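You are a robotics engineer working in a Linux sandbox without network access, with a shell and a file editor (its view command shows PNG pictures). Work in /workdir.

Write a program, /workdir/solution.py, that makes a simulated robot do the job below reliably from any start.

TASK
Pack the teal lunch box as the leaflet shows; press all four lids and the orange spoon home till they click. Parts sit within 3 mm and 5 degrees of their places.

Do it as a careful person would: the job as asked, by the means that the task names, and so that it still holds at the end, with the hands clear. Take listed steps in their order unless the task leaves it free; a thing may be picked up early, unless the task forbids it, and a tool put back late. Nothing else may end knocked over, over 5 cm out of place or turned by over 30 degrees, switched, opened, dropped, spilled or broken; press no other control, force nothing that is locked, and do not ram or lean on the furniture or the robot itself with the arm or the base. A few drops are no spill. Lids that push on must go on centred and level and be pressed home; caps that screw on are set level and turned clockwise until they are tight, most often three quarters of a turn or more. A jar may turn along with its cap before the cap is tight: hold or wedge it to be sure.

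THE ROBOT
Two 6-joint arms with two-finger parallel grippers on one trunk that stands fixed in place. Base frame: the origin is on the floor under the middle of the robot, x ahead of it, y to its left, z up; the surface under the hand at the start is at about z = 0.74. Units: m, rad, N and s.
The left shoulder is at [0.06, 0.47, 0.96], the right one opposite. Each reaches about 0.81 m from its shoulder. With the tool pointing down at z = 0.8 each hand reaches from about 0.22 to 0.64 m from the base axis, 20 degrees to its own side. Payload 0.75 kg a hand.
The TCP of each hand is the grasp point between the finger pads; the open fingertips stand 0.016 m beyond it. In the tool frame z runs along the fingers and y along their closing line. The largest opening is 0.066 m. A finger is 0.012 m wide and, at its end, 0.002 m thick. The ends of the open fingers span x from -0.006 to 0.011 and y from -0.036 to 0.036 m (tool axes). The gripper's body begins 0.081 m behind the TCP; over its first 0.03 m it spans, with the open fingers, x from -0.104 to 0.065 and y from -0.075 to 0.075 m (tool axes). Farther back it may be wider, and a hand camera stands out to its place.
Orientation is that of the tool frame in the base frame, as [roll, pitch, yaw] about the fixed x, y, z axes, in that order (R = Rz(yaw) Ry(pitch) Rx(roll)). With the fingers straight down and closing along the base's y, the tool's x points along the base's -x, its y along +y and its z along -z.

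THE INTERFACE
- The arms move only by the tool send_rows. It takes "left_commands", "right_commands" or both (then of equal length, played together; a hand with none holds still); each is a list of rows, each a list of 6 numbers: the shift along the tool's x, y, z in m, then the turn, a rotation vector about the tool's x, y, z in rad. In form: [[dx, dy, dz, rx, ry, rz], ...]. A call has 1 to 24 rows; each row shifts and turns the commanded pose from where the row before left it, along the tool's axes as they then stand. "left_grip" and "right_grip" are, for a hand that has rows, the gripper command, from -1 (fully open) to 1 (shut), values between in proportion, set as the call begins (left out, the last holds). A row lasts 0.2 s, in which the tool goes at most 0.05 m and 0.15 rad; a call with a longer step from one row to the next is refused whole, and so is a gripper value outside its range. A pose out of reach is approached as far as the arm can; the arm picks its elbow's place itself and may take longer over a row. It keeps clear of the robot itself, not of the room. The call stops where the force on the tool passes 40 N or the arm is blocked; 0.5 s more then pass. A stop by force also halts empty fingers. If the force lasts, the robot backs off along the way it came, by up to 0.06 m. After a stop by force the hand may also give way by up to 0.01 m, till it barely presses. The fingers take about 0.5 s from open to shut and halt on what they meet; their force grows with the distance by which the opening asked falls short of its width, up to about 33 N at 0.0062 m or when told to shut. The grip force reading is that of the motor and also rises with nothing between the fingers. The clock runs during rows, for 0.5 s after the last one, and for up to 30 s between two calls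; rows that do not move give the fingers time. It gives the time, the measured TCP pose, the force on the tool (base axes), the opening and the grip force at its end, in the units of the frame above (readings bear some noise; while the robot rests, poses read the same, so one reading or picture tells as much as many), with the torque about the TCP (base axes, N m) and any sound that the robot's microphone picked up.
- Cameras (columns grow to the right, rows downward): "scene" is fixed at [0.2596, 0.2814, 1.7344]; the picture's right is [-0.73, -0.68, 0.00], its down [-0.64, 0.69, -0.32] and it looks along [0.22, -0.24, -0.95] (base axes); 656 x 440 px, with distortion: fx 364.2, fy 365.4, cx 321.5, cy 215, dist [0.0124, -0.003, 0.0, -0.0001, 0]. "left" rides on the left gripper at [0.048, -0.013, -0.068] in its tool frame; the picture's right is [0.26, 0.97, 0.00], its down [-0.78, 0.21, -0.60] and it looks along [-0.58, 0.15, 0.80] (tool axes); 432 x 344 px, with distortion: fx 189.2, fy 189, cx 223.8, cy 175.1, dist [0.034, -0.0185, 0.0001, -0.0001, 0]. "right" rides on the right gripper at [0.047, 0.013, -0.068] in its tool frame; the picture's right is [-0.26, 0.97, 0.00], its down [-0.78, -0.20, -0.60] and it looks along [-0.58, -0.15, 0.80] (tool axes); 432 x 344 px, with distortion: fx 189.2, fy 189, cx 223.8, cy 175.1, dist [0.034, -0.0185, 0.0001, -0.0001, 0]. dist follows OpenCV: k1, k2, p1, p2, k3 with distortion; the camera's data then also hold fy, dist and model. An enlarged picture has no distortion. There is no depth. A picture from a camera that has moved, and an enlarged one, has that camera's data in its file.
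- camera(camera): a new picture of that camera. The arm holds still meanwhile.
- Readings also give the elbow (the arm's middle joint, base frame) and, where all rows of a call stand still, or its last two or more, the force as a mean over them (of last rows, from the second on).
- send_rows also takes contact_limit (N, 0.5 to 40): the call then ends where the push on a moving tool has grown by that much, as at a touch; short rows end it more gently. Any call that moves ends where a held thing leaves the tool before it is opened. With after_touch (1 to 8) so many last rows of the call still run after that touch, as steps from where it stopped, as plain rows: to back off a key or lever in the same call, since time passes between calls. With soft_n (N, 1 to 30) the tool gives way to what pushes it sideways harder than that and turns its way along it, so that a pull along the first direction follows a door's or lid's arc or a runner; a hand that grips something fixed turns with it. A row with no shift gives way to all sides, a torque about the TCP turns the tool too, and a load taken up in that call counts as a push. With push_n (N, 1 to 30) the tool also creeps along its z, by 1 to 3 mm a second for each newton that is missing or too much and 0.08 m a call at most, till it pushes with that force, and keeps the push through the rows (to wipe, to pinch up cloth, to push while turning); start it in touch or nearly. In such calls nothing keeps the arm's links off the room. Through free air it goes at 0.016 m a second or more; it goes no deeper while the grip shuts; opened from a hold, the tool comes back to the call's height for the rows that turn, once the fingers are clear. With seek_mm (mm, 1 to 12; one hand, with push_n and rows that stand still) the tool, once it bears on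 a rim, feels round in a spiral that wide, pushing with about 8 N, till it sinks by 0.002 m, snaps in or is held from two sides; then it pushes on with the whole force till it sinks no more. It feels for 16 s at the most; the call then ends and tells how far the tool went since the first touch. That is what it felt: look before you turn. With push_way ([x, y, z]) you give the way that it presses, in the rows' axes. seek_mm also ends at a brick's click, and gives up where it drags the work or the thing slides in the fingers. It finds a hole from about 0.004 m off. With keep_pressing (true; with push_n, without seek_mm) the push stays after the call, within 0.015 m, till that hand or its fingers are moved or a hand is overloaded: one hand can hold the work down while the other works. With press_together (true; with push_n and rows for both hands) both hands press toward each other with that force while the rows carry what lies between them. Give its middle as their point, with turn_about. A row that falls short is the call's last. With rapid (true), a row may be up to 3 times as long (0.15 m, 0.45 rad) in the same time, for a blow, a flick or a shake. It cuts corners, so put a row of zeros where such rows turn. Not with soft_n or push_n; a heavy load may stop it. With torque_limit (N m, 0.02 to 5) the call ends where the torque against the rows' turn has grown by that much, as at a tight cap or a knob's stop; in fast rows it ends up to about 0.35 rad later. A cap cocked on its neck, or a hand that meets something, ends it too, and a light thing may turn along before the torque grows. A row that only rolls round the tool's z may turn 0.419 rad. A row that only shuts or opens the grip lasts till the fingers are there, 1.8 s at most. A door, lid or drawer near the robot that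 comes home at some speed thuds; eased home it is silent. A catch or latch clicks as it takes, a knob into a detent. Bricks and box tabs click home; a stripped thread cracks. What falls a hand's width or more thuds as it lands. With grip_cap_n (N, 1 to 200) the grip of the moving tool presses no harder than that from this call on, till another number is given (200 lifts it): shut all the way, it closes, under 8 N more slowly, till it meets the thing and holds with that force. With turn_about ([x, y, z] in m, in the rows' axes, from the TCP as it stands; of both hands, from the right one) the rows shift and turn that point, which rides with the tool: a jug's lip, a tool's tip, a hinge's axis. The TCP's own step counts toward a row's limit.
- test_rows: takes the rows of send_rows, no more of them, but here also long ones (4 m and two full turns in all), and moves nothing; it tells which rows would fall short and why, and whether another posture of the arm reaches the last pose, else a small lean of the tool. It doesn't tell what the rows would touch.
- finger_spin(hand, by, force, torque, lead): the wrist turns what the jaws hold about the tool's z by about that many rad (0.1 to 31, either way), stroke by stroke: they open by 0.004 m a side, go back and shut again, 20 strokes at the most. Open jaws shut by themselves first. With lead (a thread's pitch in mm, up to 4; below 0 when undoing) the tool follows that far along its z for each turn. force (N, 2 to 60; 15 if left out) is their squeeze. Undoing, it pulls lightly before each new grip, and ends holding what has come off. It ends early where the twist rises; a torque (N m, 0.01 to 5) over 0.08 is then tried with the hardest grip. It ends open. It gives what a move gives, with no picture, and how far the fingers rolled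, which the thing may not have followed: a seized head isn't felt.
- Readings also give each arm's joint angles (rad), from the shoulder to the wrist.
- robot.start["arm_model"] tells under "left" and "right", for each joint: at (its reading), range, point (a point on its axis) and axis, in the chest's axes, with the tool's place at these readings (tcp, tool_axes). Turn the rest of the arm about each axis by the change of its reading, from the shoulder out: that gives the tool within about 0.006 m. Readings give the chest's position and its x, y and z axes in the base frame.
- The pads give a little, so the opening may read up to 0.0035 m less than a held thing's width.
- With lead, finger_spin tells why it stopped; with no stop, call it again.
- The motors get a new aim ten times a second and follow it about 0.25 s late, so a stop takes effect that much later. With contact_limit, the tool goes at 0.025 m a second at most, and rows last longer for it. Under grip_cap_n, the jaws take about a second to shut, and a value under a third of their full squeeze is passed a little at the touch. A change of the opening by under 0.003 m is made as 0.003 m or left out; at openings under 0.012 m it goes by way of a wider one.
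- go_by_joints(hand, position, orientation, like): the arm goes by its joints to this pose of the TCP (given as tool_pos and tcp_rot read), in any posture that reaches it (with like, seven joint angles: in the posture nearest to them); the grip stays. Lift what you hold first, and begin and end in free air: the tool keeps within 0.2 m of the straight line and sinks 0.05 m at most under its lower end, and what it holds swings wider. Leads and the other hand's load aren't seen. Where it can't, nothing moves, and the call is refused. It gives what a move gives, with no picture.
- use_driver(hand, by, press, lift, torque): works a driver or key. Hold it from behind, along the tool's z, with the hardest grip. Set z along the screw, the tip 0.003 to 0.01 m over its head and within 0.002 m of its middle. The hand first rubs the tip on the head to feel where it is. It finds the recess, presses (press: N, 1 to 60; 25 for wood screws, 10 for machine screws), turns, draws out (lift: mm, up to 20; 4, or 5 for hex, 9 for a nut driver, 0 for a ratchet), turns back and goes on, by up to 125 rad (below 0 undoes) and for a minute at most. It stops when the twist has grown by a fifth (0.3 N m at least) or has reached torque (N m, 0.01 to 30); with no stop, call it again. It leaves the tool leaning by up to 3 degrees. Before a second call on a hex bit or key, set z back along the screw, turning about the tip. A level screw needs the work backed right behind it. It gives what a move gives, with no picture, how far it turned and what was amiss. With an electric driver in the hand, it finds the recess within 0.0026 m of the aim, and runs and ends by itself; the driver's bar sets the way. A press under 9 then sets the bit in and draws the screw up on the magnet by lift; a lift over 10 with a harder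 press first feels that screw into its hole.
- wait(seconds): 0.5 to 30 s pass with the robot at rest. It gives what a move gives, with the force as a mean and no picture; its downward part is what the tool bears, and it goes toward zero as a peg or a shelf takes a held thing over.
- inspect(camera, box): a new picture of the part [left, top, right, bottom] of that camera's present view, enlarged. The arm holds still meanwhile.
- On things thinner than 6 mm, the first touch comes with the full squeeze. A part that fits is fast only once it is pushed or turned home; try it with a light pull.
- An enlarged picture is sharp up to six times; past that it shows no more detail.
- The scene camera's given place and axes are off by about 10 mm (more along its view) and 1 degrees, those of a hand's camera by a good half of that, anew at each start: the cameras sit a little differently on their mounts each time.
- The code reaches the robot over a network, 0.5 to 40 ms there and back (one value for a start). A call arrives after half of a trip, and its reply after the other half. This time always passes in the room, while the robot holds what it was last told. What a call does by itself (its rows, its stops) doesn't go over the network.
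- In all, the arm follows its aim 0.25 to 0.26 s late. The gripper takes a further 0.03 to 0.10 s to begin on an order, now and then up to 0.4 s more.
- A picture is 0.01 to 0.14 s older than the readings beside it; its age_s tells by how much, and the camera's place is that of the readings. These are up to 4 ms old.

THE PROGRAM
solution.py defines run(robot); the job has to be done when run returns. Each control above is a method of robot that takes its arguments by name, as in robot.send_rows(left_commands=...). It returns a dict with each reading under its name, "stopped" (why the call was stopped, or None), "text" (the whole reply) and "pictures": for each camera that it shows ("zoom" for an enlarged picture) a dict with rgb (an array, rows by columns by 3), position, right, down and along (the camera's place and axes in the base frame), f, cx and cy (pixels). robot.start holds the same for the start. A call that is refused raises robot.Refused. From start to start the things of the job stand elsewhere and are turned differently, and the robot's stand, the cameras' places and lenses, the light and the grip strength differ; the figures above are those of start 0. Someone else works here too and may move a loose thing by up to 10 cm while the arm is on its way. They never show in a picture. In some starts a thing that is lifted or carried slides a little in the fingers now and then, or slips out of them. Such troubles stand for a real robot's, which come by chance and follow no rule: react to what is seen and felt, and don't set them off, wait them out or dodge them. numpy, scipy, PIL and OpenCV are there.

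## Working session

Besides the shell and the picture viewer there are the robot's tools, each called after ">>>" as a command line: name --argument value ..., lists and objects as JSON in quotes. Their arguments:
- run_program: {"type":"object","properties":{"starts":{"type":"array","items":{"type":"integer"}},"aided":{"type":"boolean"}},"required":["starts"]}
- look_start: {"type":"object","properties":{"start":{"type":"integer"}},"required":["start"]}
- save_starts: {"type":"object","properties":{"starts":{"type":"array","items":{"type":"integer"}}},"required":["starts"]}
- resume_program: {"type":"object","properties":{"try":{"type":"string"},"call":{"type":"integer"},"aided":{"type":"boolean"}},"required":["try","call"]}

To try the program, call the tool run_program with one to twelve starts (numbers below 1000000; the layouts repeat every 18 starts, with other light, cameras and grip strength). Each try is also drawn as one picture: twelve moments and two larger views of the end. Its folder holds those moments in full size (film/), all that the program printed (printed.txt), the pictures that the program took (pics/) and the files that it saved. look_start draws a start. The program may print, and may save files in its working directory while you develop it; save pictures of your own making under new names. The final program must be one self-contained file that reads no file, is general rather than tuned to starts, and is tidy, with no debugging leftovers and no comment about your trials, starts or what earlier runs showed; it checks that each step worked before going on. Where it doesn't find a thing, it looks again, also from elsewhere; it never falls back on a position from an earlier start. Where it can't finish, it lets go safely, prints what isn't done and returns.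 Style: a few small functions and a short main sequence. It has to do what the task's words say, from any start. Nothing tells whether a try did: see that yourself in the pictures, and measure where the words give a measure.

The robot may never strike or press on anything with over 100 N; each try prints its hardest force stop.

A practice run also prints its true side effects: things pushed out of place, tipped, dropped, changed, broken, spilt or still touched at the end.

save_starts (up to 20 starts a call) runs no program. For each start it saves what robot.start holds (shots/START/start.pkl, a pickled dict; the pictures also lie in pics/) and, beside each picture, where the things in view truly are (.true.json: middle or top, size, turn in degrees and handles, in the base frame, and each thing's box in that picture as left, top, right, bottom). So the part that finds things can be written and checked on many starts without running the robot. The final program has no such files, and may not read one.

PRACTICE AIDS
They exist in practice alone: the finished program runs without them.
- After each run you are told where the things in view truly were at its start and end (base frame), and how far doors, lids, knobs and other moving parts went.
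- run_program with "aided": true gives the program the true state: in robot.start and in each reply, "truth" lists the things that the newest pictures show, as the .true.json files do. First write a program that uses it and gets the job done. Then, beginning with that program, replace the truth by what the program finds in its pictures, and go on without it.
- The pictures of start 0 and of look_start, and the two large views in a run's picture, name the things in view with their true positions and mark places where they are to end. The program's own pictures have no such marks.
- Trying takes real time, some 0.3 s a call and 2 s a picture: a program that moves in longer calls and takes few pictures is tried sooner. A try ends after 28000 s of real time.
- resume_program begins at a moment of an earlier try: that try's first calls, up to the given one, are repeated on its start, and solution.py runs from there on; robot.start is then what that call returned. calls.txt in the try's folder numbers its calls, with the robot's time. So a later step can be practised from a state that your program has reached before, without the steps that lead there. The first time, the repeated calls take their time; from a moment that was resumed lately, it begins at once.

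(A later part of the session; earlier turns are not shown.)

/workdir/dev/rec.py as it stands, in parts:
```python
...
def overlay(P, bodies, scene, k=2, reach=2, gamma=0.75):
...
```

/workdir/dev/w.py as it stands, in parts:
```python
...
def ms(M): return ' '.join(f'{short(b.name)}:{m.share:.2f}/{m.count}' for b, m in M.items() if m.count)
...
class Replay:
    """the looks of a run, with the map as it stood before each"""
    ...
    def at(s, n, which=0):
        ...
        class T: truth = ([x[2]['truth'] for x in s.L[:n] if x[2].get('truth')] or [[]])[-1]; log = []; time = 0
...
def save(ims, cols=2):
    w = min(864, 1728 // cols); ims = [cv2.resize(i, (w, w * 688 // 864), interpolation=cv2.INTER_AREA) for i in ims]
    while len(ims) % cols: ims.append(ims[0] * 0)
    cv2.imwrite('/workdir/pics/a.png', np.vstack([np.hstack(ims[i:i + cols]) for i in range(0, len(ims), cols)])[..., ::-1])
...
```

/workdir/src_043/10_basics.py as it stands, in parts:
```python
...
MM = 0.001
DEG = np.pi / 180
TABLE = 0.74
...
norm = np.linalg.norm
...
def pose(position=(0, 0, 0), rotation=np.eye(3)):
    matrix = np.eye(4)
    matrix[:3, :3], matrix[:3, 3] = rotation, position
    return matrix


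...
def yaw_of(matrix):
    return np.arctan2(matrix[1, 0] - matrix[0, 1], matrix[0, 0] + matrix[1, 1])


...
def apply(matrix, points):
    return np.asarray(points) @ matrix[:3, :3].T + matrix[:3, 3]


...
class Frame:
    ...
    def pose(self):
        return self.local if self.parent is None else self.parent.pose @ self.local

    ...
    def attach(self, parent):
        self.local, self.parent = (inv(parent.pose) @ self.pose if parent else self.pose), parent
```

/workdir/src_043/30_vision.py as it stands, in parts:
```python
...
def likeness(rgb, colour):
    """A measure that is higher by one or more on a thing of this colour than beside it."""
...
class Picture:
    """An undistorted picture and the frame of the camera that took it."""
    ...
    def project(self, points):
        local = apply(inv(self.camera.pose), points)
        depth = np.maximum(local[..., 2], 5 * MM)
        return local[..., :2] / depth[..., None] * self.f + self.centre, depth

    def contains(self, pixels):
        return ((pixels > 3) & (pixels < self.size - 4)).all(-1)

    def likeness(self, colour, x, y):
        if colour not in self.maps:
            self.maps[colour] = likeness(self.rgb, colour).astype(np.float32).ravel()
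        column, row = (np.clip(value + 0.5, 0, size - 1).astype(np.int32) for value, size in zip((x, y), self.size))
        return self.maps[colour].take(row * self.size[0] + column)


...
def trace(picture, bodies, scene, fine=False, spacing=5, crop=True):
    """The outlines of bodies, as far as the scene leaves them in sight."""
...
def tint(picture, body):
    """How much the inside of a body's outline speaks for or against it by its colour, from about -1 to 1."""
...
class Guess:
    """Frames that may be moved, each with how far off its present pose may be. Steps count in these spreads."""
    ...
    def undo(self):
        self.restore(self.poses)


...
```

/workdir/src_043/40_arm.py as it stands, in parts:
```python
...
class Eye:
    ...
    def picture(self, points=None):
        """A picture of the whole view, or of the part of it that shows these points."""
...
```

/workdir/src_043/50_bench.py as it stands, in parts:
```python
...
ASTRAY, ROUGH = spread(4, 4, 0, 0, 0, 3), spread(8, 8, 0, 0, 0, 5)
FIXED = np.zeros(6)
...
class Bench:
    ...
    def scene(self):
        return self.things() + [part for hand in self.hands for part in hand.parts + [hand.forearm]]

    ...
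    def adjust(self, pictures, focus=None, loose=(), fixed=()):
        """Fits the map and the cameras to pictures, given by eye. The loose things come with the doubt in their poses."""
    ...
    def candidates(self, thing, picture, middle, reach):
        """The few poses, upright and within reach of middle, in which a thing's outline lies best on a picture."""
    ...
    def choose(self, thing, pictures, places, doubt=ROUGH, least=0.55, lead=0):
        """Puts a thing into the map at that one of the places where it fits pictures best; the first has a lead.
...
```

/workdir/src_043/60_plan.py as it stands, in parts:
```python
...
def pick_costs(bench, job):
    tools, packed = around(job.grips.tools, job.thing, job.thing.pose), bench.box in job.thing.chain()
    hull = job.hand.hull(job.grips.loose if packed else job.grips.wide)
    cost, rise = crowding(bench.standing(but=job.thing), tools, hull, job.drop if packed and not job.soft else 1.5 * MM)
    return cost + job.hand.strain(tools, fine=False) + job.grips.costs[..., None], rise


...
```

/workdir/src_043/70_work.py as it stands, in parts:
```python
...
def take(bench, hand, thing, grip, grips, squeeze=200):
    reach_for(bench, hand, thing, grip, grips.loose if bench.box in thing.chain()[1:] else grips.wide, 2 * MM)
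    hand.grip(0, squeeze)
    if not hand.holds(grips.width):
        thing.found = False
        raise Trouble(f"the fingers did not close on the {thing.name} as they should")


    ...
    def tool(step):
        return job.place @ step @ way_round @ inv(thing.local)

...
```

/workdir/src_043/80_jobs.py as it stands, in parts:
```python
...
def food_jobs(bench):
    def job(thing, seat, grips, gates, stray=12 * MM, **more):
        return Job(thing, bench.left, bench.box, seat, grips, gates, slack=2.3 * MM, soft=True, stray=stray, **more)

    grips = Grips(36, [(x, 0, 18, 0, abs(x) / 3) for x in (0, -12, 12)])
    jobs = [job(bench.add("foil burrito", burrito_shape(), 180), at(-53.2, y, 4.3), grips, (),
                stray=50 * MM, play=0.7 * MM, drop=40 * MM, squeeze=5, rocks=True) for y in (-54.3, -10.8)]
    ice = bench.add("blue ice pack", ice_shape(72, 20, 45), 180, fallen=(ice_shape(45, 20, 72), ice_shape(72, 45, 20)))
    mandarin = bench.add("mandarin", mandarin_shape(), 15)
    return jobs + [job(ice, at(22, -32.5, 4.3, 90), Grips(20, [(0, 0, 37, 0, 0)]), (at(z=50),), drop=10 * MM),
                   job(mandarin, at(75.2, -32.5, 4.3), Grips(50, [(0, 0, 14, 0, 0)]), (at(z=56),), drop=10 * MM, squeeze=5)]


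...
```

View /workdir/pics/a.png

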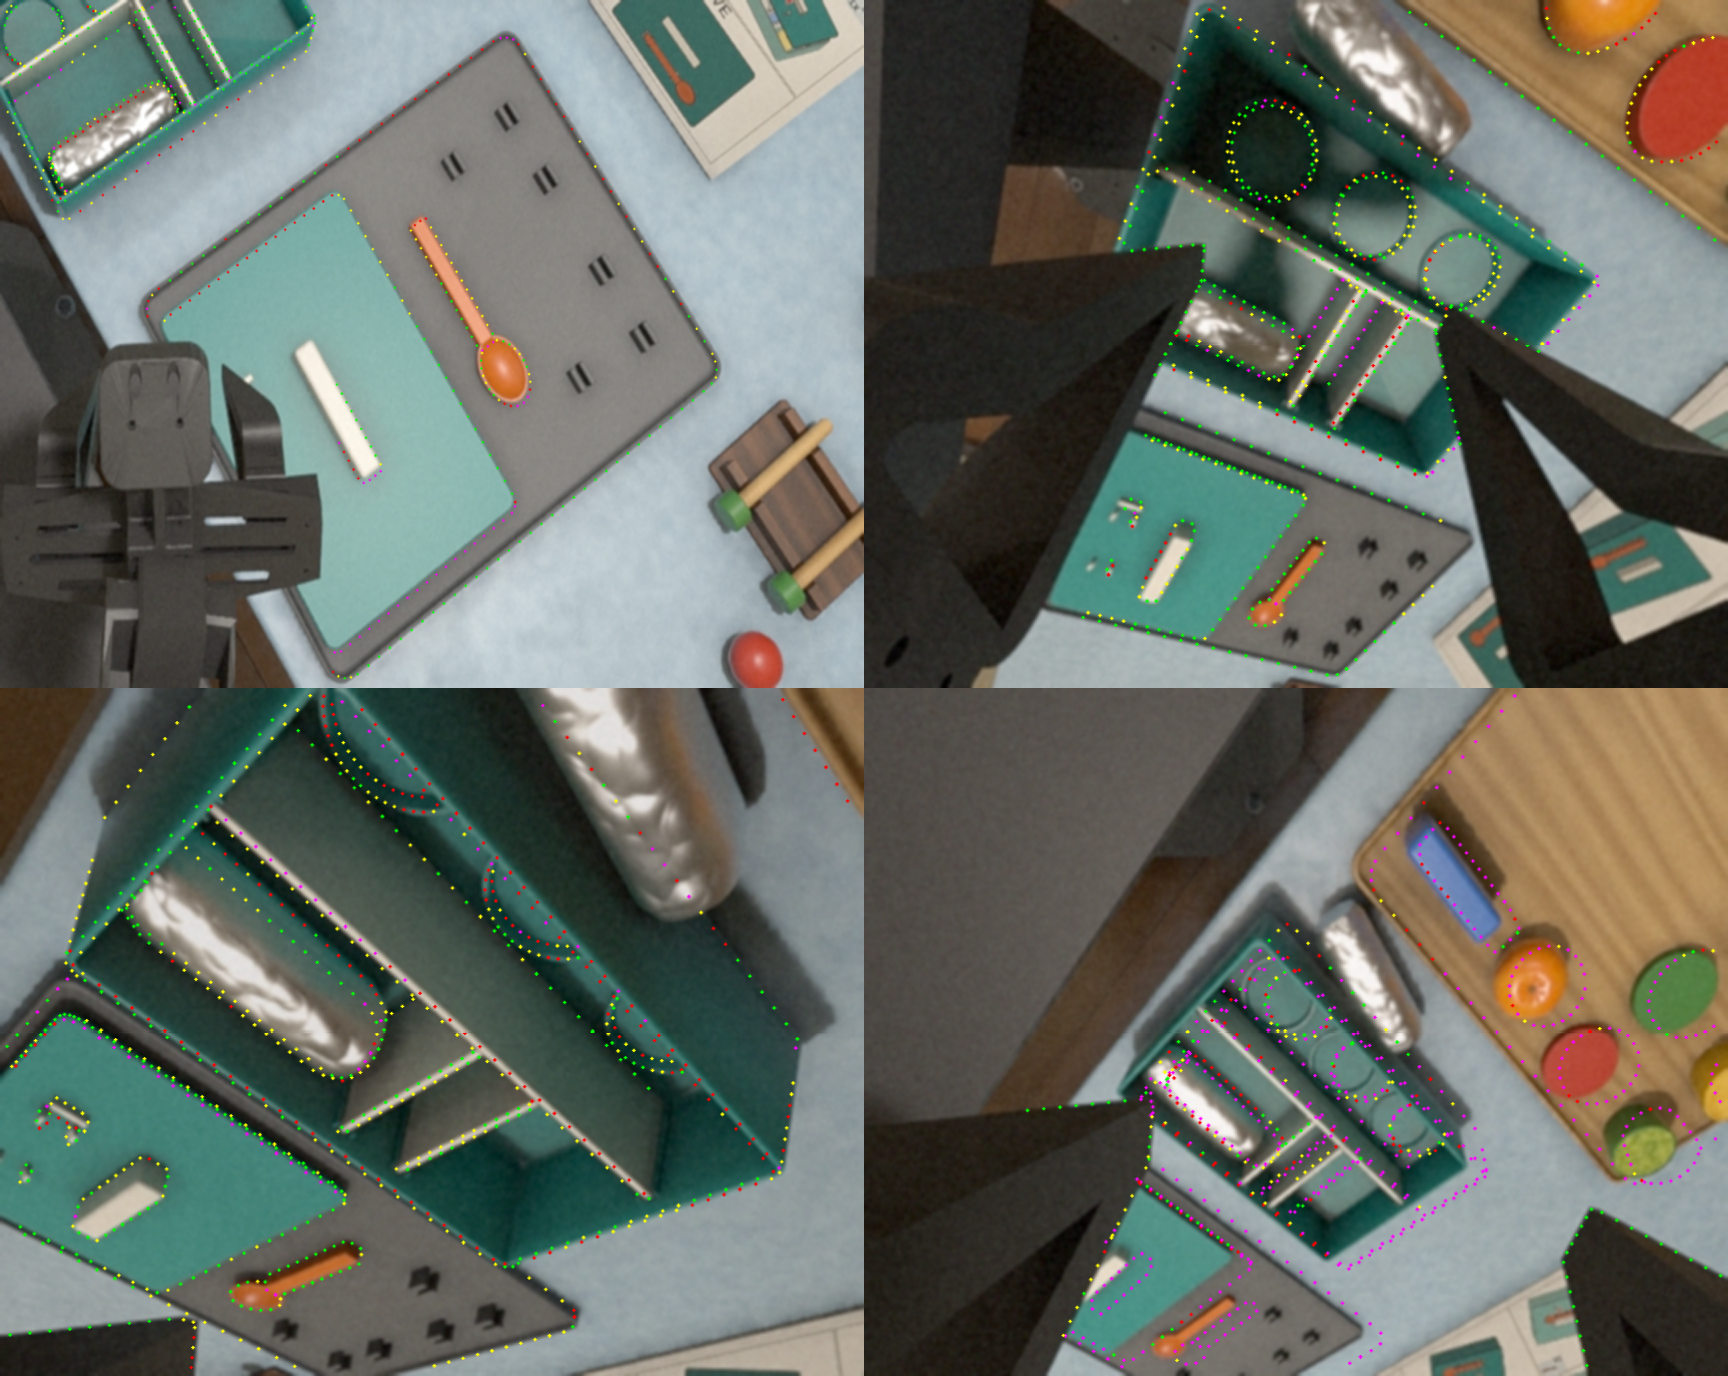

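```bash
cd /workdir && ./p <<'EOF'
from w import *
R = Replay('043_start155')
for n in (304, 368, 391):
    n = min(x[0] for x in R.S if x[0] >= n)
    b, jobs, P, f, l = R.at(n, -1)
    j = jobs[10]
    print(n, j.thing.found, j.thing.pose[:3,3]/MM, yaw_of(j.thing.pose)/DEG, j.thing.parent and j.thing.parent.name, 'box', b.box.pose[:3,3]/MM)
b, jobs, P, f, l = R.at(304, -1)
j = jobs[10]
c, rise = pick_costs(b, j)
print(c.min((1,2)), rise.min((1,2))/MM)
EOF
sed -n '/def burrito_shape/,/^def /p' src/20_shapes.py; sed -n '/def box_shape/,/^def /p' src/20_shapes.py;  sed -n '/def finger_shape/,/^def /p' src/20_shapes.py; sed -n '/def surroundings_shape/,/^def /p' src/20_shapes.py; cat src/30_vision.py
```

```text
304 True [227.18  -5.87 743.  ] 89.93529374252795 tray box [357.06  10.02 740.  ]
369 False [226.51  -6.59 743.  ] 90.0723363084867 tray box [343.22  40.75 740.  ]
391 True [331.01  21.76 744.3 ] 80.75930284973096 teal lunch box box [343.96  41.05 740.  ]
[  0.02   0.89   0.2   45.93  55.13   4.02   4.64   6.   129.53 204.78  44.81  73.64   5.06   5.81  55.65] [ 0.    0.    0.    0.    0.    0.    0.    1.03  6.46 10.74  0.    5.58  0.    0.    0.  ]
def burrito_shape():
    """A roll of rounded square section with flat ends. Only its upper part looks silver; the rest mirrors what is around it."""
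    unit, turned = circle(1, 0)[:, [2, 0, 1]], (-1, -1, 1)
    square = np.sign(unit) * np.abs(unit) ** 0.72 * (0, 17.7, 18.2)
    rim = 0.83 * square + (49.7, 0, 18)
    half = np.vstack([square + (39.5, 0, 18), rim, (52.9, 0, 18)])
    silver = np.vstack([radius * unit + (x, 0, 21) for x, radius in ((43, 15), (48, 13), (50, 9))])
    return [Space([half, half * turned], "any"), Face([rim], "any"), Face([rim * turned], "any"),
            Piece([silver, silver * turned], "foil")]


def ice_shape(length, width, height):
def box_shape():
    pieces = [Piece(slab(228, 158, 5.6, (1, 0), (57.8, 0.2)), "teal", solid=False, floor=15),
              Line(rounded(227.6, 157.6, 5.4, 57.8), "bright"), Line(rounded(222.4, 152.4, 2.8, 57.8)[::-1], "bright"),
              Line(rounded(222.4, 152.4, 2.8, 57.8)[::-1], "lit"), Line(rounded(227.6, 157.6, 5.4, 0.5), "any"),
              Piece(block((-111, 111), (-76, 76), (0, 4)))]
    for side in (1, -1):
        pieces += [Piece(block([111 * side], (-77, 77), (0, 57.8)) + block([113.8 * side], (-74, 74), (0, 57.8))),
                   Piece(block((-112, 112), [76 * side], (0, 57.8)) + block((-109, 109), [78.8 * side], (0, 57.8))),
                   Piece(block((107 * side, 111 * side), (8, 17), (4, 50))),
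                   Piece(block((17.5 + 16 * side, 26.5 + 16 * side), (-76, -72), (4, 50)))]
    return pieces + [Line(circle(r, z, x, 45), "any") for x in (-70, 0, 70) for r, z in ((23.25, 4.3), (25.06, 8.1))]


def divider_shape(length, ribs=()):
def finger_shape(side):
    return [Piece(finger_section(side, 0) + finger_section(side, 34), "dark"),
            Piece(block((-15, 18), (side * 1, side * 19), [-16]) + block((-33, 30), (side * 2, side * 28), (-34, -66)))]


def forearm_shape():
def surroundings_shape(width, inward):
    """Around a tray whose y leads away from the robot: the table's edge, the leaflet behind it, and others' things beside it."""
    along = (-inward * (width / 2 + 200), inward * (width / 2 + 300))
    blocks = [block(along, (-400, -205), (0, 3)), block((along[0], -inward * (width / 2 + 40)), (-172, 210), (0, 60))]
    return [Space(corners) for corners in blocks + [block(along, (207 + 20 * k, 400), (0, 60 + 60 * k)) for k in range(4)]]


def finger_section(side, behind):


# ---------------------------------------------------------------- fitting shapes to pictures

HUES = {  # each colour's range, as a stretch in the plane of warmth and greenness
    "green": (0.2 + 0.55j, 0.95 + 0.68j), "red": (0.85 - 0.28j, 2.1 - 0.4j), "yellow": (1.35 + 0.45j, 2.6 + 0.95j),
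    "orange": (1.35 + 0.14j, 2.6 + 0.3j), "wood": (0.6 + 0.08j, 1.1 + 0.15j), "foil": (0.02j, 0.3 + 0.05j),
}
FOIL_GRAIN = 2 * MM  # how ragged the edge of crumpled foil looks
DETAILS = "any", "lit"  # the colours of faint edges, which are looked for only once the rest fits
CHANCE = np.random.default_rng(0)

Outline = namedtuple("Outline", "body piece points normals grain")


def likeness(rgb, colour):
    """A measure that is higher by one or more on a thing of this colour than beside it."""
    red, green, blue = np.moveaxis(np.log(rgb + 8), -1, 0)
    if colour in ("bright", "lit"):
        return 8 * green
    if colour == "dark":
        return -3 * np.maximum(red, np.maximum(green, blue))
    if colour == "teal":
        return 4.5 * np.minimum(green - red, 0.6)
    if colour == "blue":
        return 5 * np.minimum(blue - green, 0.4)
    if colour == "cream":
        return 2.5 * red + 5 * np.minimum(red - blue, 0.45)
    start, end = HUES[colour]
    hue = red - blue + 1j * (green - (red + blue) / 2) - start
    return -2 * np.log(np.abs(hue - (hue / (end - start)).real.clip(0, 1) * (end - start)) + 0.15)


class Picture:
    """An undistorted picture and the frame of the camera that took it."""

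    def __init__(self, data, camera):
        self.rgb = cv2.GaussianBlur(data["rgb"].astype(np.float32), (0, 0), 0.7)
        self.f, self.centre, self.camera = data["f"], np.array([data["cx"], data["cy"]]), camera
        self.size = np.array(self.rgb.shape[1::-1])
        self.maps = {}

    def project(self, points):
        local = apply(inv(self.camera.pose), points)
        depth = np.maximum(local[..., 2], 5 * MM)
        return local[..., :2] / depth[..., None] * self.f + self.centre, depth

    def contains(self, pixels):
        return ((pixels > 3) & (pixels < self.size - 4)).all(-1)

    def likeness(self, colour, x, y):
        if colour not in self.maps:
            self.maps[colour] = likeness(self.rgb, colour).astype(np.float32).ravel()
        column, row = (np.clip(value + 0.5, 0, size - 1).astype(np.int32) for value, size in zip((x, y), self.size))
        return self.maps[colour].take(row * self.size[0] + column)


def outline(picture, body, piece, spacing):
    """Points along a piece's outline, in the body's frame, with their outward normals in the picture."""
    place = body.pose
    points = piece.cut(apply(inv(picture.camera.pose) @ place, piece.points)[:, 2] - 25 * MM)
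    if len(points) < 3:
        return Outline(body, piece, points[:0], points[:0, :2], 1)
    pixels, depth = picture.project(apply(place, points))
    first = piece.corners(pixels)
    second = np.roll(first, -1)
    steps = pixels[second] - pixels[first]
    lengths = norm(steps, axis=1).clip(1e-9, 3000)
    lengths *= np.sqrt(50 / lengths).clip(0.5, 1)  # a long edge tells little more than a short one
    ends = np.cumsum(lengths)
    along = np.arange(spacing / 2, ends[-1], spacing)
    side = np.searchsorted(ends, along)
    a, b, share = first[side], second[side], 1 - (ends[side] - along) / lengths[side]
    share = (share * depth[a] / (share * depth[a] + (1 - share) * depth[b]))[:, None]
    normals = steps[side][:, ::-1] * (1, -1) / norm(steps[side], axis=1)[:, None]
    grain = max(1, FOIL_GRAIN * picture.f / depth.mean()) if piece.colour == "foil" else 1
    samples = (1 - share) * points[a] + share * points[b]
    keep = samples[:, 2] > piece.floor
    if piece.colour in ("bright", "lit"):  # a top is brighter than its wall where that is in sight, and elsewhere may be lit
        rays, ways = samples - apply(inv(place), picture.camera.pose[:3, 3]), points[b] - points[a]
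        keep = (np.cross(ways, rays)[:, 2] < -0.1 * norm(ways, axis=1) * norm(rays, axis=1)) == (piece.colour == "bright")
    return Outline(body, piece, samples[keep], normals[keep], grain)


def trace(picture, bodies, scene, fine=False, spacing=5, crop=True):
    """The outlines of bodies, as far as the scene leaves them in sight."""
    lines = [outline(picture, body, piece, spacing) for body in bodies for piece in body.pieces
             if piece.colour and (fine or piece.colour not in DETAILS)]
    world = np.vstack([np.zeros((0, 3))] + [apply(line.body.pose, line.points) for line in lines])
    seen = picture.contains(picture.project(world)[0]) | (not crop)
    owners = np.array([id(line.body) for line in lines for _ in line.points])
    for body in scene:
        back = inv(body.pose)
        eye, local = apply(back, picture.camera.pose[:3, 3]), apply(back, world)
        for piece in body.pieces:
            if piece.planes is not None:
                seen[seen] = ~piece.hides(eye, local[seen], owners[seen] != id(body))
    keeps = np.split(seen, np.cumsum([len(line.points) for line in lines]))
    return [line._replace(points=line.points[keep], normals=line.normals[keep]) for line, keep in zip(lines, keeps) if keep.any()]


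def tint(picture, body):
    """How much the inside of a body's outline speaks for or against it by its colour, from about -1 to 1."""
    piece = body.pieces[-1]
    x, y = picture.project(apply(body.pose, 0.7 * piece.points + 0.3 * piece.middle))[0].T
    if piece.colour == "blue":
        return picture.likeness("blue", x, y).mean() / 2
    return picture.likeness(piece.colour, x, y).mean() - 2.5 if piece.colour in HUES else 0


def contrast(picture, lines, shifts, margin, count):
    """For each shift of the lines, the share of about count of their points that lie within margin of a fitting edge."""
    back = inv(picture.camera.pose)
    every = max(1, sum(len(line.points) for line in lines) // count)
    total, used, first = np.zeros(len(shifts)), 0, 0
    for line in lines:
        points, normals = line.points[first::every], line.normals[first::every].astype(np.float32)
        first = (first - len(line.points)) % every
        local = apply(back @ line.body.pose, points).astype(np.float32)
        x, y, z = (a[:, None] + b for a, b in zip((shifts @ back[:3, :3].T).astype(np.float32).T, local.T))
        scale = np.float32(picture.f) / np.maximum(z, 0.02)
        x, y = x * scale + np.float32(picture.centre[0]), y * scale + np.float32(picture.centre[1])
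        dx, dy = normals.T * np.float32(margin * line.grain)
        inside, outside = (picture.likeness(line.piece.colour, x + k * dx, y + k * dy) for k in (-1, 1))
        total, used = total + np.clip(inside - outside, -0.3, 1).sum(1), used + len(points)
    return total / max(used, 1)


def best_shifts(sights, shifts, margin, usual=np.inf):
    """The shifts that lay lines best on pictures, with their scores, best first. A sight is a picture, lines and a sign."""
    def score(width, count):
        sizes = [np.sqrt(sum(len(line.points) for line in lines)) for _, lines, _ in sights]
        shares = sum(size * contrast(picture, lines, sign * shifts, width, count + 2 * len(lines))
                     for size, (picture, lines, sign) in zip(sizes, sights))
        return shares / max(sum(sizes), 1) - 0.03 * (norm(shifts, axis=1) / usual) ** 2
    shifts = shifts[np.argsort(-score(margin, 12))[:60 + len(shifts) // 30]]
    scores = (score(margin, 130) + 0.3 * score(margin / 2, 130)) / 1.3
    order = np.argsort(-scores)
    return shifts[order], scores[order]


def find_edges(picture, line, reach):
    """For each point of a line, how many pixels outside it the three likeliest edges lie, and how clear they are (0 to 1)."""
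    pixels, normals = picture.project(apply(line.body.pose, line.points))[0], line.normals * line.grain
    steps = np.arange(-reach - 3.5, reach + 3.6, 0.5)
    ray = pixels[:, None] + steps[:, None] * normals[:, None]
    profile = sum(cv2.remap(picture.rgb, (ray + aside * normals[:, None, ::-1] * (1, -1)).astype(np.float32), None,
                            cv2.INTER_LINEAR, borderMode=cv2.BORDER_REPLICATE) for aside in (-1.5, 0, 1.5)) / 3
    slope = norm(profile[:, 8:-4] - profile[:, 4:-8], axis=2) / (profile[:, 6:-6].max(2) + 40)
    fall = np.ones_like(slope)
    if line.piece.colour != "any":
        like = likeness(profile, line.piece.colour)
        fall = np.clip(like[:, 2:-10] - like[:, 10:-2], 0, 1)
        if line.piece.colour == "foil":
            slope = np.maximum(like[:, 4:-8] - like[:, 8:-4], 0) / 6
    low, top, high, fall = slope[:, :-2], slope[:, 1:-1], slope[:, 2:], fall[:, 1:-1]
    clarity = np.minimum(top / 0.1, 1) * np.clip(2 * fall - 0.3, 0, 1)
    clarity *= (top >= low) & (top > high) & (clarity > 0.3)
    shifts = steps[7:-7] + 0.25 * np.clip((high - low) / np.maximum(2 * top - low - high, 1e-6), -1, 1)
    best = np.argsort(-clarity * np.sqrt(top) * np.exp(-0.5 * (steps[7:-7] / reach) ** 2))[:, :3]
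    return np.take_along_axis(shifts, best, 1), np.take_along_axis(clarity, best, 1)


def sensitivity(picture, line):
    """By how many pixels a line's points move outward as they shift and turn about the origin."""
    world, normals = apply(line.body.pose, line.points), line.normals / line.grain
    pixels, depth = picture.project(world)
    slope = np.c_[normals * picture.f, -((pixels - picture.centre) * normals).sum(1)] / depth[:, None]
    slope = slope @ picture.camera.pose[:3, :3].T
    return np.c_[slope, np.cross(world, slope)]


def lever(frame):
    """The shift and turn about the origin that a small step of a frame amounts to."""
    axes = frame.parent.pose[:3, :3] if frame.parent else np.eye(3)
    return np.block([[axes, np.cross(frame.pose[:3, 3], axes, axis=0)], [np.zeros((3, 3)), axes]])


@dataclass
class Match:
    """How an outline agrees with pictures: the hits among the count of its main points, and the same with its details."""
    hits: int = 0
    count: int = 0
    all_hits: int = 0
    all_count: int = 0

    def __add__(self, other):
        return Match(*np.add(astuple(self), astuple(other)))

    @property
    def share(self):
        return max(self.hits / (self.count + 4), 0.9 * self.all_hits / (self.all_count + 4))

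    @property
    def merit(self):
        return 1.5 * self.all_hits - 0.5 * self.all_count


def total(matches, bodies):
    return sum((matches[body] for body in bodies if body in matches), Match())


class Guess:
    """Frames that may be moved, each with how far off its present pose may be. Steps count in these spreads."""

    def __init__(self, spreads):
        self.frames, self.spreads = list(spreads), np.array(list(spreads.values()))
        self.poses = self.present()

    def offsets(self):
        steps = [offset(first, frame.local) for first, frame in zip(self.poses, self.frames)]
        return (steps / np.maximum(self.spreads, 1e-9) * (self.spreads > 0)).ravel()

    def slopes(self, sights):
        """By how many pixels the points of lines in pictures move outward with each step."""
        levers = [lever(frame) * spreads for frame, spreads in zip(self.frames, self.spreads)]
        return np.vstack([sensitivity(picture, line) @ np.hstack([
            ((frame in line.body.chain()) - (frame in picture.camera.chain())) * matrix
            for frame, matrix in zip(self.frames, levers)]) for picture, line in sights])

    def move(self, steps):
        for frame, step in zip(self.frames, steps.reshape(-1, 6) * self.spreads):
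            frame.local = moved(frame.local, step)

    def present(self):
        return [frame.local for frame in self.frames]

    def restore(self, poses):
        for frame, local in zip(self.frames, poses):
            frame.local = local

    def undo(self):
        self.restore(self.poses)


def surprise(offsets):
    """How many points on edges it takes to make such offsets believable. Large ones do happen, as when a thing slips."""
    return 8 * np.log1p(offsets ** 2 / 4).sum(-1)


def settle(slopes, edges, clarity, offsets, trials, scales):
    """Draws each trial step toward the edges that are near it. Gives the best one, and its stiffness."""
    for scale in scales:
        misses = edges - (trials @ slopes.T)[..., None]
        weights = clarity / (1 + (misses / scale) ** 2) ** 2 / max(1, scale) ** 2
        weights *= weights == weights.max(-1, keepdims=True)
        springs = 1.5 / (1 + (offsets + trials) ** 2 / 4)
        stiffness = (slopes.T * weights.sum(-1)[:, None]) @ slopes + springs[:, None] * np.eye(len(offsets))
        pull = (weights * misses).sum(-1) @ slopes - springs * (offsets + trials)
        trials = trials + np.linalg.solve(stiffness, pull[..., None])[..., 0]
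    gains = (clarity / (1 + (edges - (trials @ slopes.T)[..., None]) ** 2)).max(-1).sum(-1)
    best = (gains - surprise(offsets + trials)).argmax()
    return trials[best], stiffness[best]


def search(slopes, edges, clarity, offsets, scales, leaps):
    """The step that lays most points on edges. In a leap, points that lie on none are tried on those around them."""
    step, stiffness = settle(slopes, edges, clarity, offsets, np.zeros((1, len(offsets))), scales)
    for _ in range(leaps):
        misses = edges - (slopes @ step)[:, None]
        ways = np.linalg.solve(stiffness, slopes.T).T
        play = (ways * slopes).sum(1, keepdims=True) + 0.001
        odds = np.cumsum(clarity * np.sqrt(play.clip(max=4)) * ((np.abs(misses) < 1.3) * clarity == 0).all(1, keepdims=True))
        rows, which = np.unravel_index(np.searchsorted(odds, odds[-1] * CHANCE.random(24)), edges.shape)
        ways = ways[rows] / play[rows] * misses[rows, which, None]
        step, stiffness = settle(slopes, edges, clarity, offsets, step + np.vstack([0 * step, ways]), (3, 2, 1.4, 1))
    return step


def fit(pictures, bodies, scene, guess, rounds=((6, 0), (4, 0), (2, 0), (2, 0))):
    """Moves the frames of a guess till the bodies fit the pictures, and tells how well each body then matches.

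    Each round has a reach in pixels and a number of leaps.
    """
    matches = {body: Match() for body in bodies}
    for reach, leaps in rounds:
        sights = [(picture, line) for picture in pictures for line in trace(picture, bodies, scene, fine=reach <= 10)]
        if not sights:
            return matches
        edges, clarity = map(np.vstack, zip(*(find_edges(*sight, reach) for sight in sights)))
        slopes, offsets = guess.slopes(sights), guess.offsets()
        step, used = -offsets, slopes.any(0)
        step[used] = search(slopes[:, used], edges, clarity, offsets[used], min(reach, 8) * np.array([0.6, 0.4, 0.3]), leaps)
        guess.move(step)
    hits = ((np.abs(edges - (slopes @ step)[:, None]) < 1.3) & (clarity > 0)).any(1)
    for (_, line), good in zip(sights, np.split(hits, np.cumsum([len(line.points) for _, line in sights]))):
        main = line.piece.colour not in DETAILS
        matches[line.body] += Match(main * good.sum(), main * len(good), good.sum(), len(good))
    return matches
```

```bash
cd /workdir && cat > dev/t_search.py <<'EOF'
from w import *
def probe(run, n, k, reach=0.13, show=True):
    R = Replay(run)
    b, jobs, P, f, l = R.at(n, 0)
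    t = jobs[k].thing; middle = np.r_[t.pose[:2,3], TABLE]
    M = b.adjust(P); print(ms(M))
    h, p = next(iter(P.items()))
    print('truth', [(x['centre'], x['yaw']) for x in TAP.truth if x['name'] == t.name], 'box', b.box.pose[:2,3]/MM)
    import w
    print('truth', [(x['centre'], x['yaw']) for x in w.TAP.truth if x['name'] == t.name])
    C = b.candidates(t, p, middle, reach)
    ims = []
    for c in C:
        g = Guess({h.tool: FIXED})
        b.choose(t, P, [c], ROUGH + t.askew, 0)
        print(c[:2,3]/MM, round(yaw_of(c)/DEG), '->', t.pose[:2,3]/MM, round(yaw_of(t.pose)/DEG), 'clarity', round(t.clarity,2), 'tint', round(tint(p,t),2))
        ims.append(overlay(p, [t], b.scene()))
        t.found = False; g.undo()
    if show: save(ims, 2)
EOF
./p <<'EOF'
from t_search import *
probe('043_start155', 301, 10)
EOF
```

```text
tealunbox:0.91/96 lunboxlid:0.89/60 londiv:0.89/49 shodiv:0.57/26 shodiv:0.50/26 greguapot:0.78/23 yelquepot:0.71/10 grepotlid:0.81/27 redpotlid:0.79/24 foibur:0.58/31 bluicepac:0.81/33 man:0.75/24 oraspo:0.74/23 boa:0.73/37 tra:0.87/26Traceback (most recent call last):
  File "/tmp/a23540.py", line 3, in <module>
    probe('043_start155', 301, 10)
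    ~~~~~^^^^^^^^^^^^^^^^^^^^^^^^^
  File "/workdir/dev/t_search.py", line 8, in probe
    print('truth', [(x['centre'], x['yaw']) for x in TAP.truth if x['name'] == t.name], 'box', b.box.pose[:2,3]/MM)
                                                     ^^^^^^^^^
AttributeError: 'NoneType' object has no attribute 'truth'
```

View /workdir/pics/a.png

```text
The path /workdir/pics/a.png does not exist. Please provide a valid path.
```

```bash
cd /workdir && sed -i "/for x in TAP.truth/d" dev/t_search.py && ./p <<'EOF'
from t_search import *
probe('043_start155', 301, 10)
EOF
```

```text
tealunbox:0.91/96 lunboxlid:0.89/60 londiv:0.89/49 shodiv:0.57/26 shodiv:0.50/26 greguapot:0.78/23 yelquepot:0.71/10 grepotlid:0.81/27 redpotlid:0.79/24 foibur:0.58/31 bluicepac:0.81/33 man:0.75/24 oraspo:0.74/23 boa:0.73/37 tra:0.87/26
truth [([0.327, 0.112, 0.758], -12.0), ([0.301, -0.046, 0.762], 176.0)]
[226.78  10.12] 95 -> [226.9    8.81] 96 clarity 0.53 tint 0.52
[230.22  44.5 ] 84 -> [231.28  42.5 ] 84 clarity 0.51 tint 0.58
[226.78 -20.82] 89 -> [227.71 -18.82] 88 clarity 0.49 tint 0.45
[226.78  -3.63] 89 -> [227.2   -5.96] 90 clarity 0.56 tint 0.58
```

View /workdir/pics/a.png

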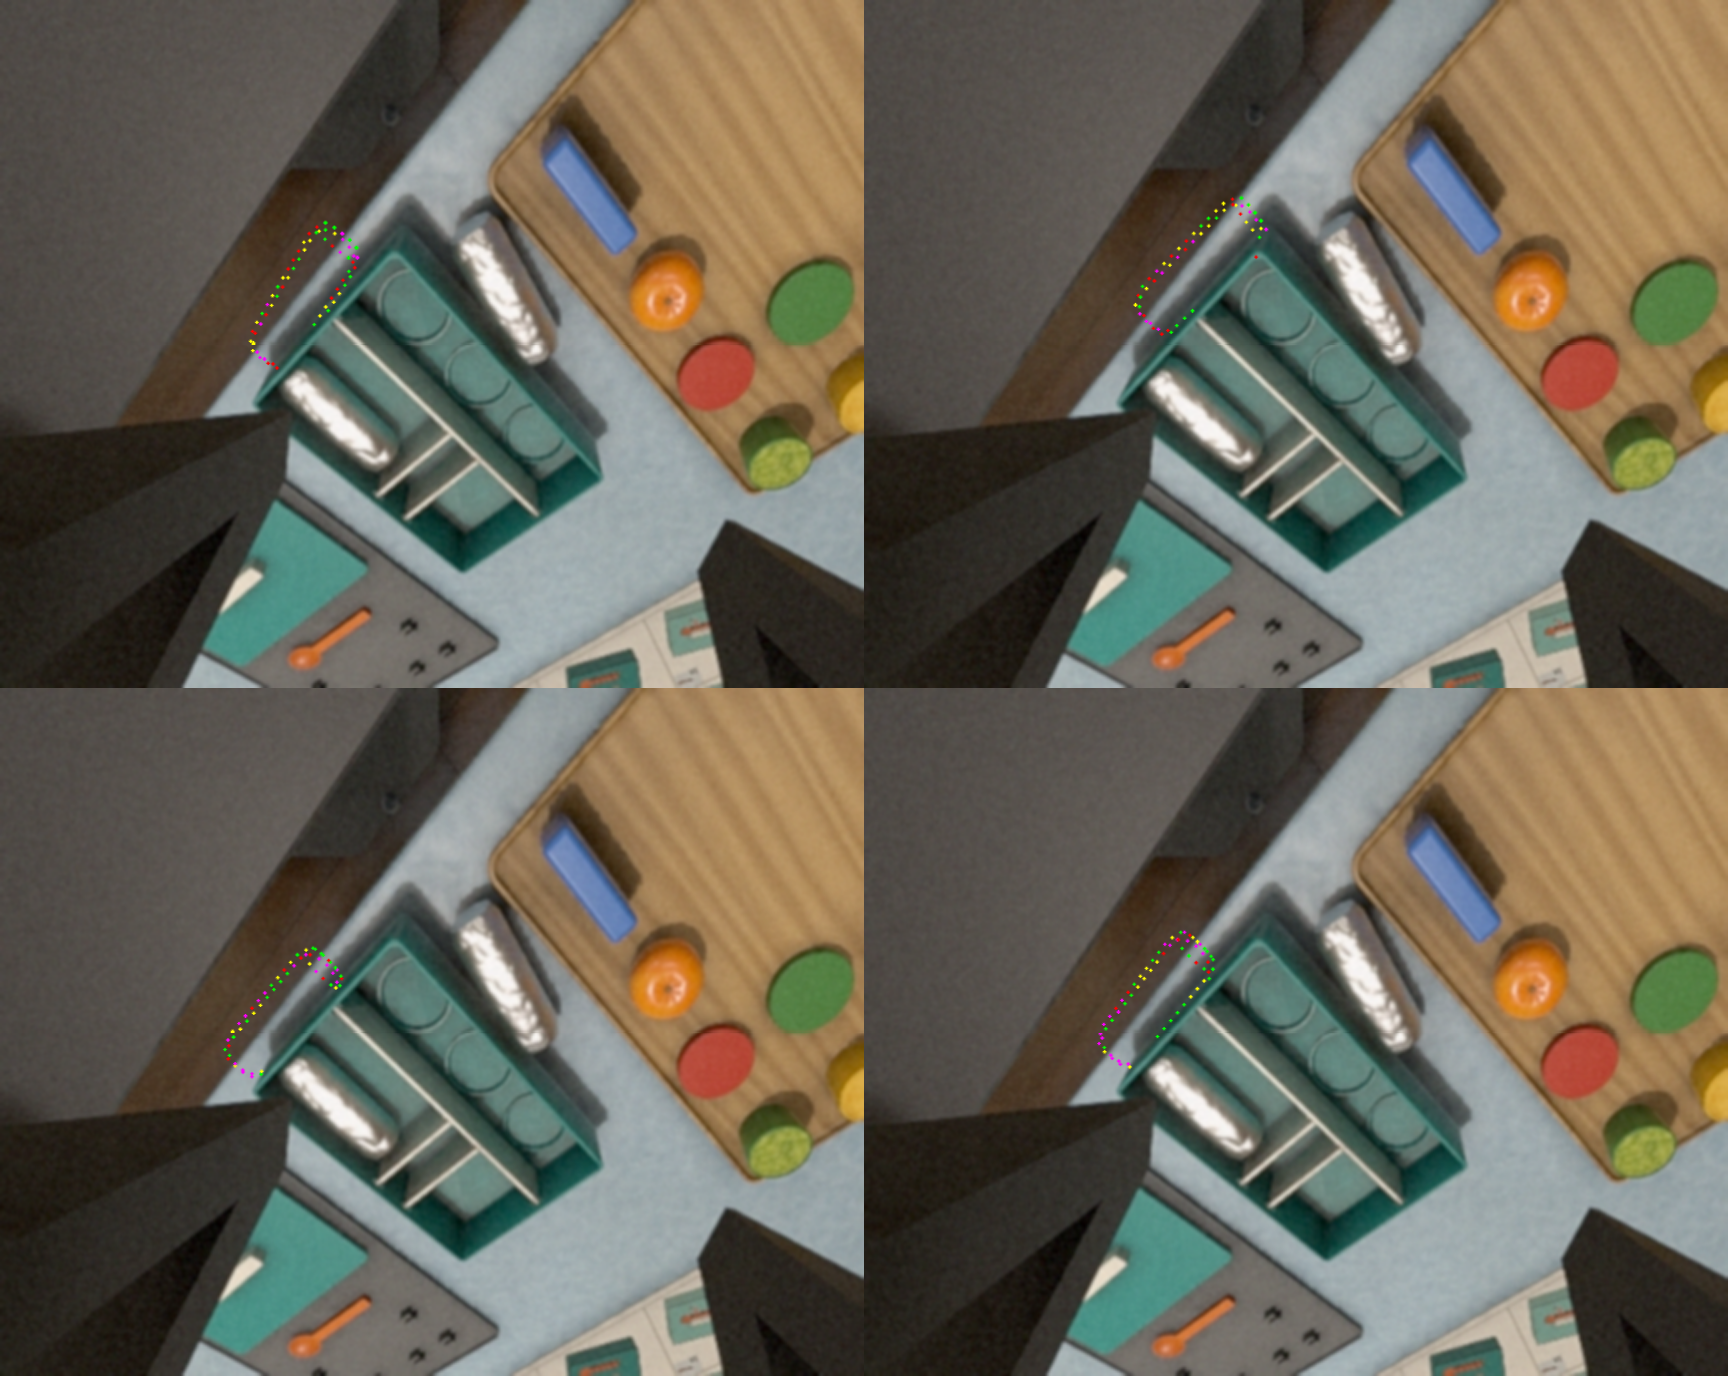

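```bash
cd /workdir && cat > dev/t_glit.py <<'EOF'
from w import *
import w
def glitter(picture, body):
    points = np.array([[(x, y, 34) for x in range(-40, 41, 4)] for y in (-8, -4, 0, 4, 8)]) * MM
    x, y = np.moveaxis(picture.project(apply(body.pose, points))[0], -1, 0)
    return np.median(np.abs(np.diff(picture.likeness("bright", x, y), axis=1)))
EOF
./p <<'EOF'
from t_glit import *
rng = np.random.default_rng(0)
for s in range(148, 160):
    R = Replay(f'043_start{s}'); tr, fa = [], []
    for e in R.S[4::7]:
        b, jobs, P, f, l = R.at(e[0], -1)
        for h, p in P.items():
            for j in jobs[9:11]:
                t = j.thing
                if not t.found or h.doubt > 0.5: continue
                n = sum(len(x.points) for x in trace(p, [t], b.scene())); m = sum(len(x.points) for x in trace(p, [t], [t], crop=False))
                if n < 0.8 * m or n < 10: continue
                tr.append((glitter(p, t), tint(p, t), p.f / p.project(t.pose[:3,3])[1] * MM))
                keep = t.local
                for _ in range(5):
                    t.local = keep @ at(*rng.uniform(-120, 120, 2), 0, rng.uniform(0, 180))
                    if p.contains(p.project(t.pose[:3,3])[0]) and min(norm((t.pose - k.thing.pose)[:3,3]) for k in jobs[9:11] if k is not j) > .06 and norm((t.local-keep)[:3,3]) > .06: fa.append(glitter(p, t))
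                t.local = keep
    tr = np.array(tr)
    print(s, len(tr), 'true', np.percentile(tr[:,0], (0, 10, 50, 90)), 'tint', np.percentile(tr[:,1], (0, 10, 50, 90)), 'false', np.percentile(fa, (50, 90, 97, 100)), 'lowest at px/mm', tr[tr[:,0].argmin(), 2].round(2))
EOF
```

```text
148 10 true [0.05 0.23 0.4  1.  ] tint [-0.22  0.66  0.89  1.09] false [0.37 0.69 1.19 1.58] lowest at px/mm 0.58
149 4 true [0.39 0.46 0.84 1.11] tint [0.52 0.58 0.79 1.  ] false [0.39 0.75 0.98 1.08] lowest at px/mm 1.51
150 5 true [0.14 0.17 0.59 0.95] tint [0.25 0.5  0.97 0.99] false [0.38 0.81 1.1  1.15] lowest at px/mm 0.96
151 4 true [0.77 0.82 0.95 0.97] tint [0.77 0.82 0.93 0.95] false [0.36 0.91 1.1  1.13] lowest at px/mm 1.51
152 5 true [0.26 0.33 0.71 0.95] tint [0.28 0.35 0.54 1.01] false [0.53 1.03 1.11 1.14] lowest at px/mm 0.99
153 5 true [0.16 0.34 0.61 0.97] tint [0.28 0.38 0.85 1.03] false [0.34 0.71 0.76 0.79] lowest at px/mm 0.97
154 3 true [0.2  0.22 0.3  0.56] tint [0.49 0.5  0.51 0.6 ] false [0.33 0.61 1.11 1.33] lowest at px/mm 0.87
155 8 true [0.18 0.56 0.96 1.36] tint [-0.32  0.49  1.03  1.06] false [0.29 0.83 0.9  0.99] lowest at px/mm 0.83
156 8 true [0.14 0.23 0.68 0.92] tint [-0.11  0.08  0.65  1.08] false [0.42 0.77 1.26 1.44] lowest at px/mm 0.96
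157 2 true [0.26 0.31 0.51 0.71] tint [0.42 0.49 0.78 1.08] false [0.54 0.76 0.79 0.81] lowest at px/mm 1.21
158 5 true [0.12 0.14 0.43 0.88] tint [0.49 0.5  0.57 0.8 ] false [0.29 0.58 0.76 0.86] lowest at px/mm 0.81
159 5 true [0.38 0.47 0.75 1.  ] tint [0.37 0.39 0.44 1.13] false [0.5  0.95 1.91 2.51] lowest at px/mm 1.14
```

```bash
cd /workdir && cat > dev/t_glit.py <<'EOF'
from w import *
import w
def glitter(picture, body):
    points = np.array([[(x, 12 * np.sin(a), 21 + 12 * np.cos(a)) for x in range(-40, 41, 4)] for a in np.arange(-1.5, 1.6, 0.5)]) * MM
    x, y = np.moveaxis(picture.project(apply(body.pose, points))[0], -1, 0)
    g = np.exp(picture.likeness("bright", x, y) / 8)
    d = np.abs(np.diff(g, axis=1))
    return np.median(d), np.sort(np.median(d, axis=1))[-3], np.percentile(g, 80), np.sort(np.median(np.abs(np.diff(g, 2, axis=1)), axis=1))[-3]
EOF
./p <<'EOF'
from t_glit import *
rng = np.random.default_rng(0)
TR, FA = [], []
for s in range(148, 160):
    R = Replay(f'043_start{s}'); tr, fa = [], []
    for e in R.S[4::3]:
        b, jobs, P, f, l = R.at(e[0], -1)
        for h, p in P.items():
            for j in jobs[9:11]:
                t = j.thing
                if not t.found or h.doubt > 0.5 or t.parent in (b.left.tool,): continue
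                n = sum(len(x.points) for x in trace(p, [t], b.scene())); m = sum(len(x.points) for x in trace(p, [t], [t], crop=False))
                if n < 0.8 * m or n < 10: continue
                tr.append(glitter(p, t))
                keep = t.local
                for _ in range(8):
                    t.local = keep @ at(*rng.uniform(-120, 120, 2), 0, rng.uniform(0, 180))
                    if p.contains(p.project(t.pose[:3,3])[0]) and min(norm((t.pose - k.thing.pose)[:3,3]) for k in jobs[9:11] if k is not j) > .075 and norm((t.local-keep)[:3,3]) > .075: fa.append(glitter(p, t))
                t.local = keep
    TR += tr; FA += fa
    print(s, len(tr), 'true', np.percentile(tr, (0, 50), axis=0).T.round(0).tolist(), 'false', np.percentile(fa, (50, 95), axis=0).T.round(0).tolist())
print(np.percentile(TR, (0, 5, 10, 25, 50), axis=0).T); print(np.percentile(FA, (50, 75, 90, 95, 99), axis=0).T)
EOF
```

```text
148 14 true [[1.0, 8.0], [1.0, 9.0], [83.0, 145.0], [1.0, 15.0]] false [[3.0, 9.0], [4.0, 10.0], [120.0, 183.0], [5.0, 13.0]]
149 7 true [[2.0, 5.0], [3.0, 6.0], [85.0, 107.0], [4.0, 6.0]] false [[3.0, 9.0], [3.0, 11.0], [90.0, 130.0], [4.0, 11.0]]
150 13 true [[3.0, 11.0], [4.0, 11.0], [99.0, 172.0], [5.0, 21.0]] false [[3.0, 8.0], [3.0, 9.0], [124.0, 174.0], [4.0, 11.0]]
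151 9 true [[2.0, 7.0], [4.0, 11.0], [104.0, 141.0], [5.0, 15.0]] false [[2.0, 7.0], [3.0, 8.0], [109.0, 160.0], [4.0, 11.0]]
152 11 true [[2.0, 6.0], [2.0, 8.0], [70.0, 154.0], [3.0, 26.0]] false [[2.0, 7.0], [3.0, 9.0], [110.0, 146.0], [5.0, 15.0]]
153 7 true [[2.0, 9.0], [3.0, 11.0], [101.0, 142.0], [3.0, 22.0]] false [[3.0, 6.0], [3.0, 8.0], [105.0, 155.0], [5.0, 16.0]]
154 13 true [[2.0, 3.0], [2.0, 5.0], [92.0, 119.0], [3.0, 6.0]] false [[4.0, 7.0], [4.0, 9.0], [127.0, 204.0], [6.0, 21.0]]
155 11 true [[2.0, 8.0], [2.0, 14.0], [73.0, 156.0], [3.0, 23.0]] false [[3.0, 8.0], [4.0, 12.0], [113.0, 176.0], [5.0, 12.0]]
156 14 true [[1.0, 2.0], [1.0, 3.0], [68.0, 85.0], [2.0, 3.0]] false [[4.0, 10.0], [5.0, 11.0], [115.0, 157.0], [6.0, 14.0]]
157 9 true [[2.0, 8.0], [3.0, 11.0], [77.0, 156.0], [3.0, 20.0]] false [[4.0, 8.0], [4.0, 9.0], [118.0, 160.0], [6.0, 11.0]]
158 11 true [[1.0, 7.0], [2.0, 9.0], [96.0, 140.0], [3.0, 18.0]] false [[3.0, 8.0], [3.0, 9.0], [114.0, 170.0], [4.0, 11.0]]
159 12 true [[2.0, 4.0], [3.0, 11.0], [68.0, 130.0], [3.0, 13.0]] false [[4.0, 10.0], [4.0, 12.0], [117.0, 198.0], [5.0, 24.0]]
[[  1.02   1.73   2.05   3.17   5.78]
 [  1.4    1.93   2.17   4.36   8.26]
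 [ 67.73  73.93  82.61 102.38 129.48]
 [  1.17   2.6    2.89   5.36  14.18]]
[[  3.05   4.92   6.95   8.85  12.64]
 [  3.65   5.96   8.21  10.04  15.45]
 [113.75 142.2  161.9  174.57 202.48]
 [  5.     7.94  11.99  15.26  26.65]]
```

```bash
cd /workdir && cat > dev/t_search.py <<'EOF'
from w import *
import w
def patch(gain):
    def lk(self, colour, x, y):
        if colour not in self.maps:
            m = likeness(self.rgb, colour)
            if colour == 'foil':
                br = np.log(self.rgb[..., 1] + 8); m = m + gain * (br - np.median(br))
            self.maps[colour] = m.astype(np.float32).ravel()
        column, row = (np.clip(value + 0.5, 0, size - 1).astype(np.int32) for value, size in zip((x, y), self.size))
        return self.maps[colour].take(row * self.size[0] + column)
    Picture.likeness = lk
def probe(R, n, k, reach=0.13, gains=(0, 1, 1.5, 2.5), middle=None):
    b, jobs, P, f, l = R.at(n, 0)
    t = jobs[k].thing; middle = np.r_[t.pose[:2,3], TABLE] if middle is None else middle
    if t.parent: t.attach(None)
    t.found = False
    M = b.adjust(P)
    h, p = next(iter(P.items()))
    box = [x for x in w.TAP.truth if x['name'] == b.box.name]
    shift = b.box.pose[:2,3] - box[0]['centre'][:2] if box else 0
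    T = np.array([x['centre'][:2] for x in w.TAP.truth if x['name'] == t.name]) + shift
    out = []
    for gain in gains:
        patch(gain); p.maps = {}
        C = b.candidates(t, p, middle, reach); g = Guess({h.tool: FIXED}); keep = t.local
        b.choose(t, P, C, ROUGH + t.askew, 0)
        e = T - t.pose[:2,3]; e = e[norm(e, axis=1).argmin()]
        out.append(f'g{gain}: err {norm(e)/MM:5.1f} cl {t.clarity:.2f}')
        t.found = False; g.undo(); t.local = keep
    print(n, ' | '.join(out))
def searches(R):
    """looks in which a burrito is not found"""
    for e in R.S:
        st = e[-1]
        for k in (9, 10):
            i = [i for i, nm in enumerate(st['names']) if nm == 'foil burrito'][k - 9]
            if not st['frames'][i][2] and e[2] == ['left'] and e[3] is None and e[0] > 100: yield e[0], k
EOF
cat > /tmp/s1.py <<'EOF'
from t_search import *
for s in map(int, sys.argv[1:]):
    R = Replay(f'043_start{s}'); print('==', s)
    for n, k in searches(R):
        b, jobs, P, f, l = R.at(n, 0)
        near = norm(b.left.tool.pose[:3,3] - jobs[k].thing.pose[:3,3]) < 0.2
        probe(R, n, k, 0.05 if near else 0.13, middle=np.array([.27,.1,TABLE]) if s == 155 and n > 362 and not near else None)
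EOF
(PYTHONPATH=dev timeout 200 python3 /tmp/s1.py 155 > /tmp/o1 2>&1 &) ; ./p <<'EOF'
import sys; sys.argv = ['', '148', '149', '156', '159']
exec(open('/tmp/s1.py').read())
EOF
sleep 5; cat /tmp/o1; cat p
```

```text
== 148
332 g0: err   1.7 cl 0.84 | g1: err   1.7 cl 0.86 | g1.5: err   1.7 cl 0.87 | g2.5: err   1.7 cl 0.89
369 g0: err   2.9 cl 0.71 | g1: err   2.0 cl 0.73 | g1.5: err   2.0 cl 0.76 | g2.5: err   5.4 cl 0.82
== 149
286 g0: err   3.8 cl 0.69 | g1: err   3.8 cl 0.74 | g1.5: err   3.8 cl 0.77 | g2.5: err   3.8 cl 0.82
== 156
338 g0: err   0.4 cl 0.78 | g1: err   0.5 cl 0.86 | g1.5: err   0.5 cl 0.89 | g2.5: err   0.5 cl 0.97
== 159
267 g0: err   1.1 cl 0.87 | g1: err   1.3 cl 0.97 | g1.5: err   1.3 cl 1.01 | g2.5: err   1.3 cl 1.11
Traceback (most recent call last):
  File "/tmp/s1.py", line 1, in <module>
    from t_search import *
  File "/workdir/dev/t_search.py", line 1, in <module>
    from w import *
  File "/workdir/dev/w.py", line 4, in <module>
    from sheet import load, pic, mosaic, sheet
  File "/workdir/dev/sheet.py", line 1, in <module>
    import pickle, numpy as np, cv2
ModuleNotFoundError: No module named 'cv2'
#!/bin/bash
# runs python from stdin with dev/v.py loaded; removes the old picture first
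cd /workdir; rm -f pics/a.png; { echo "import sys; sys.path.insert(0,'/workdir/dev')"; cat; } > /tmp/a$$.py; OMP_NUM_THREADS=1 python3 /tmp/a$$.py; rm /tmp/a$$.py
```

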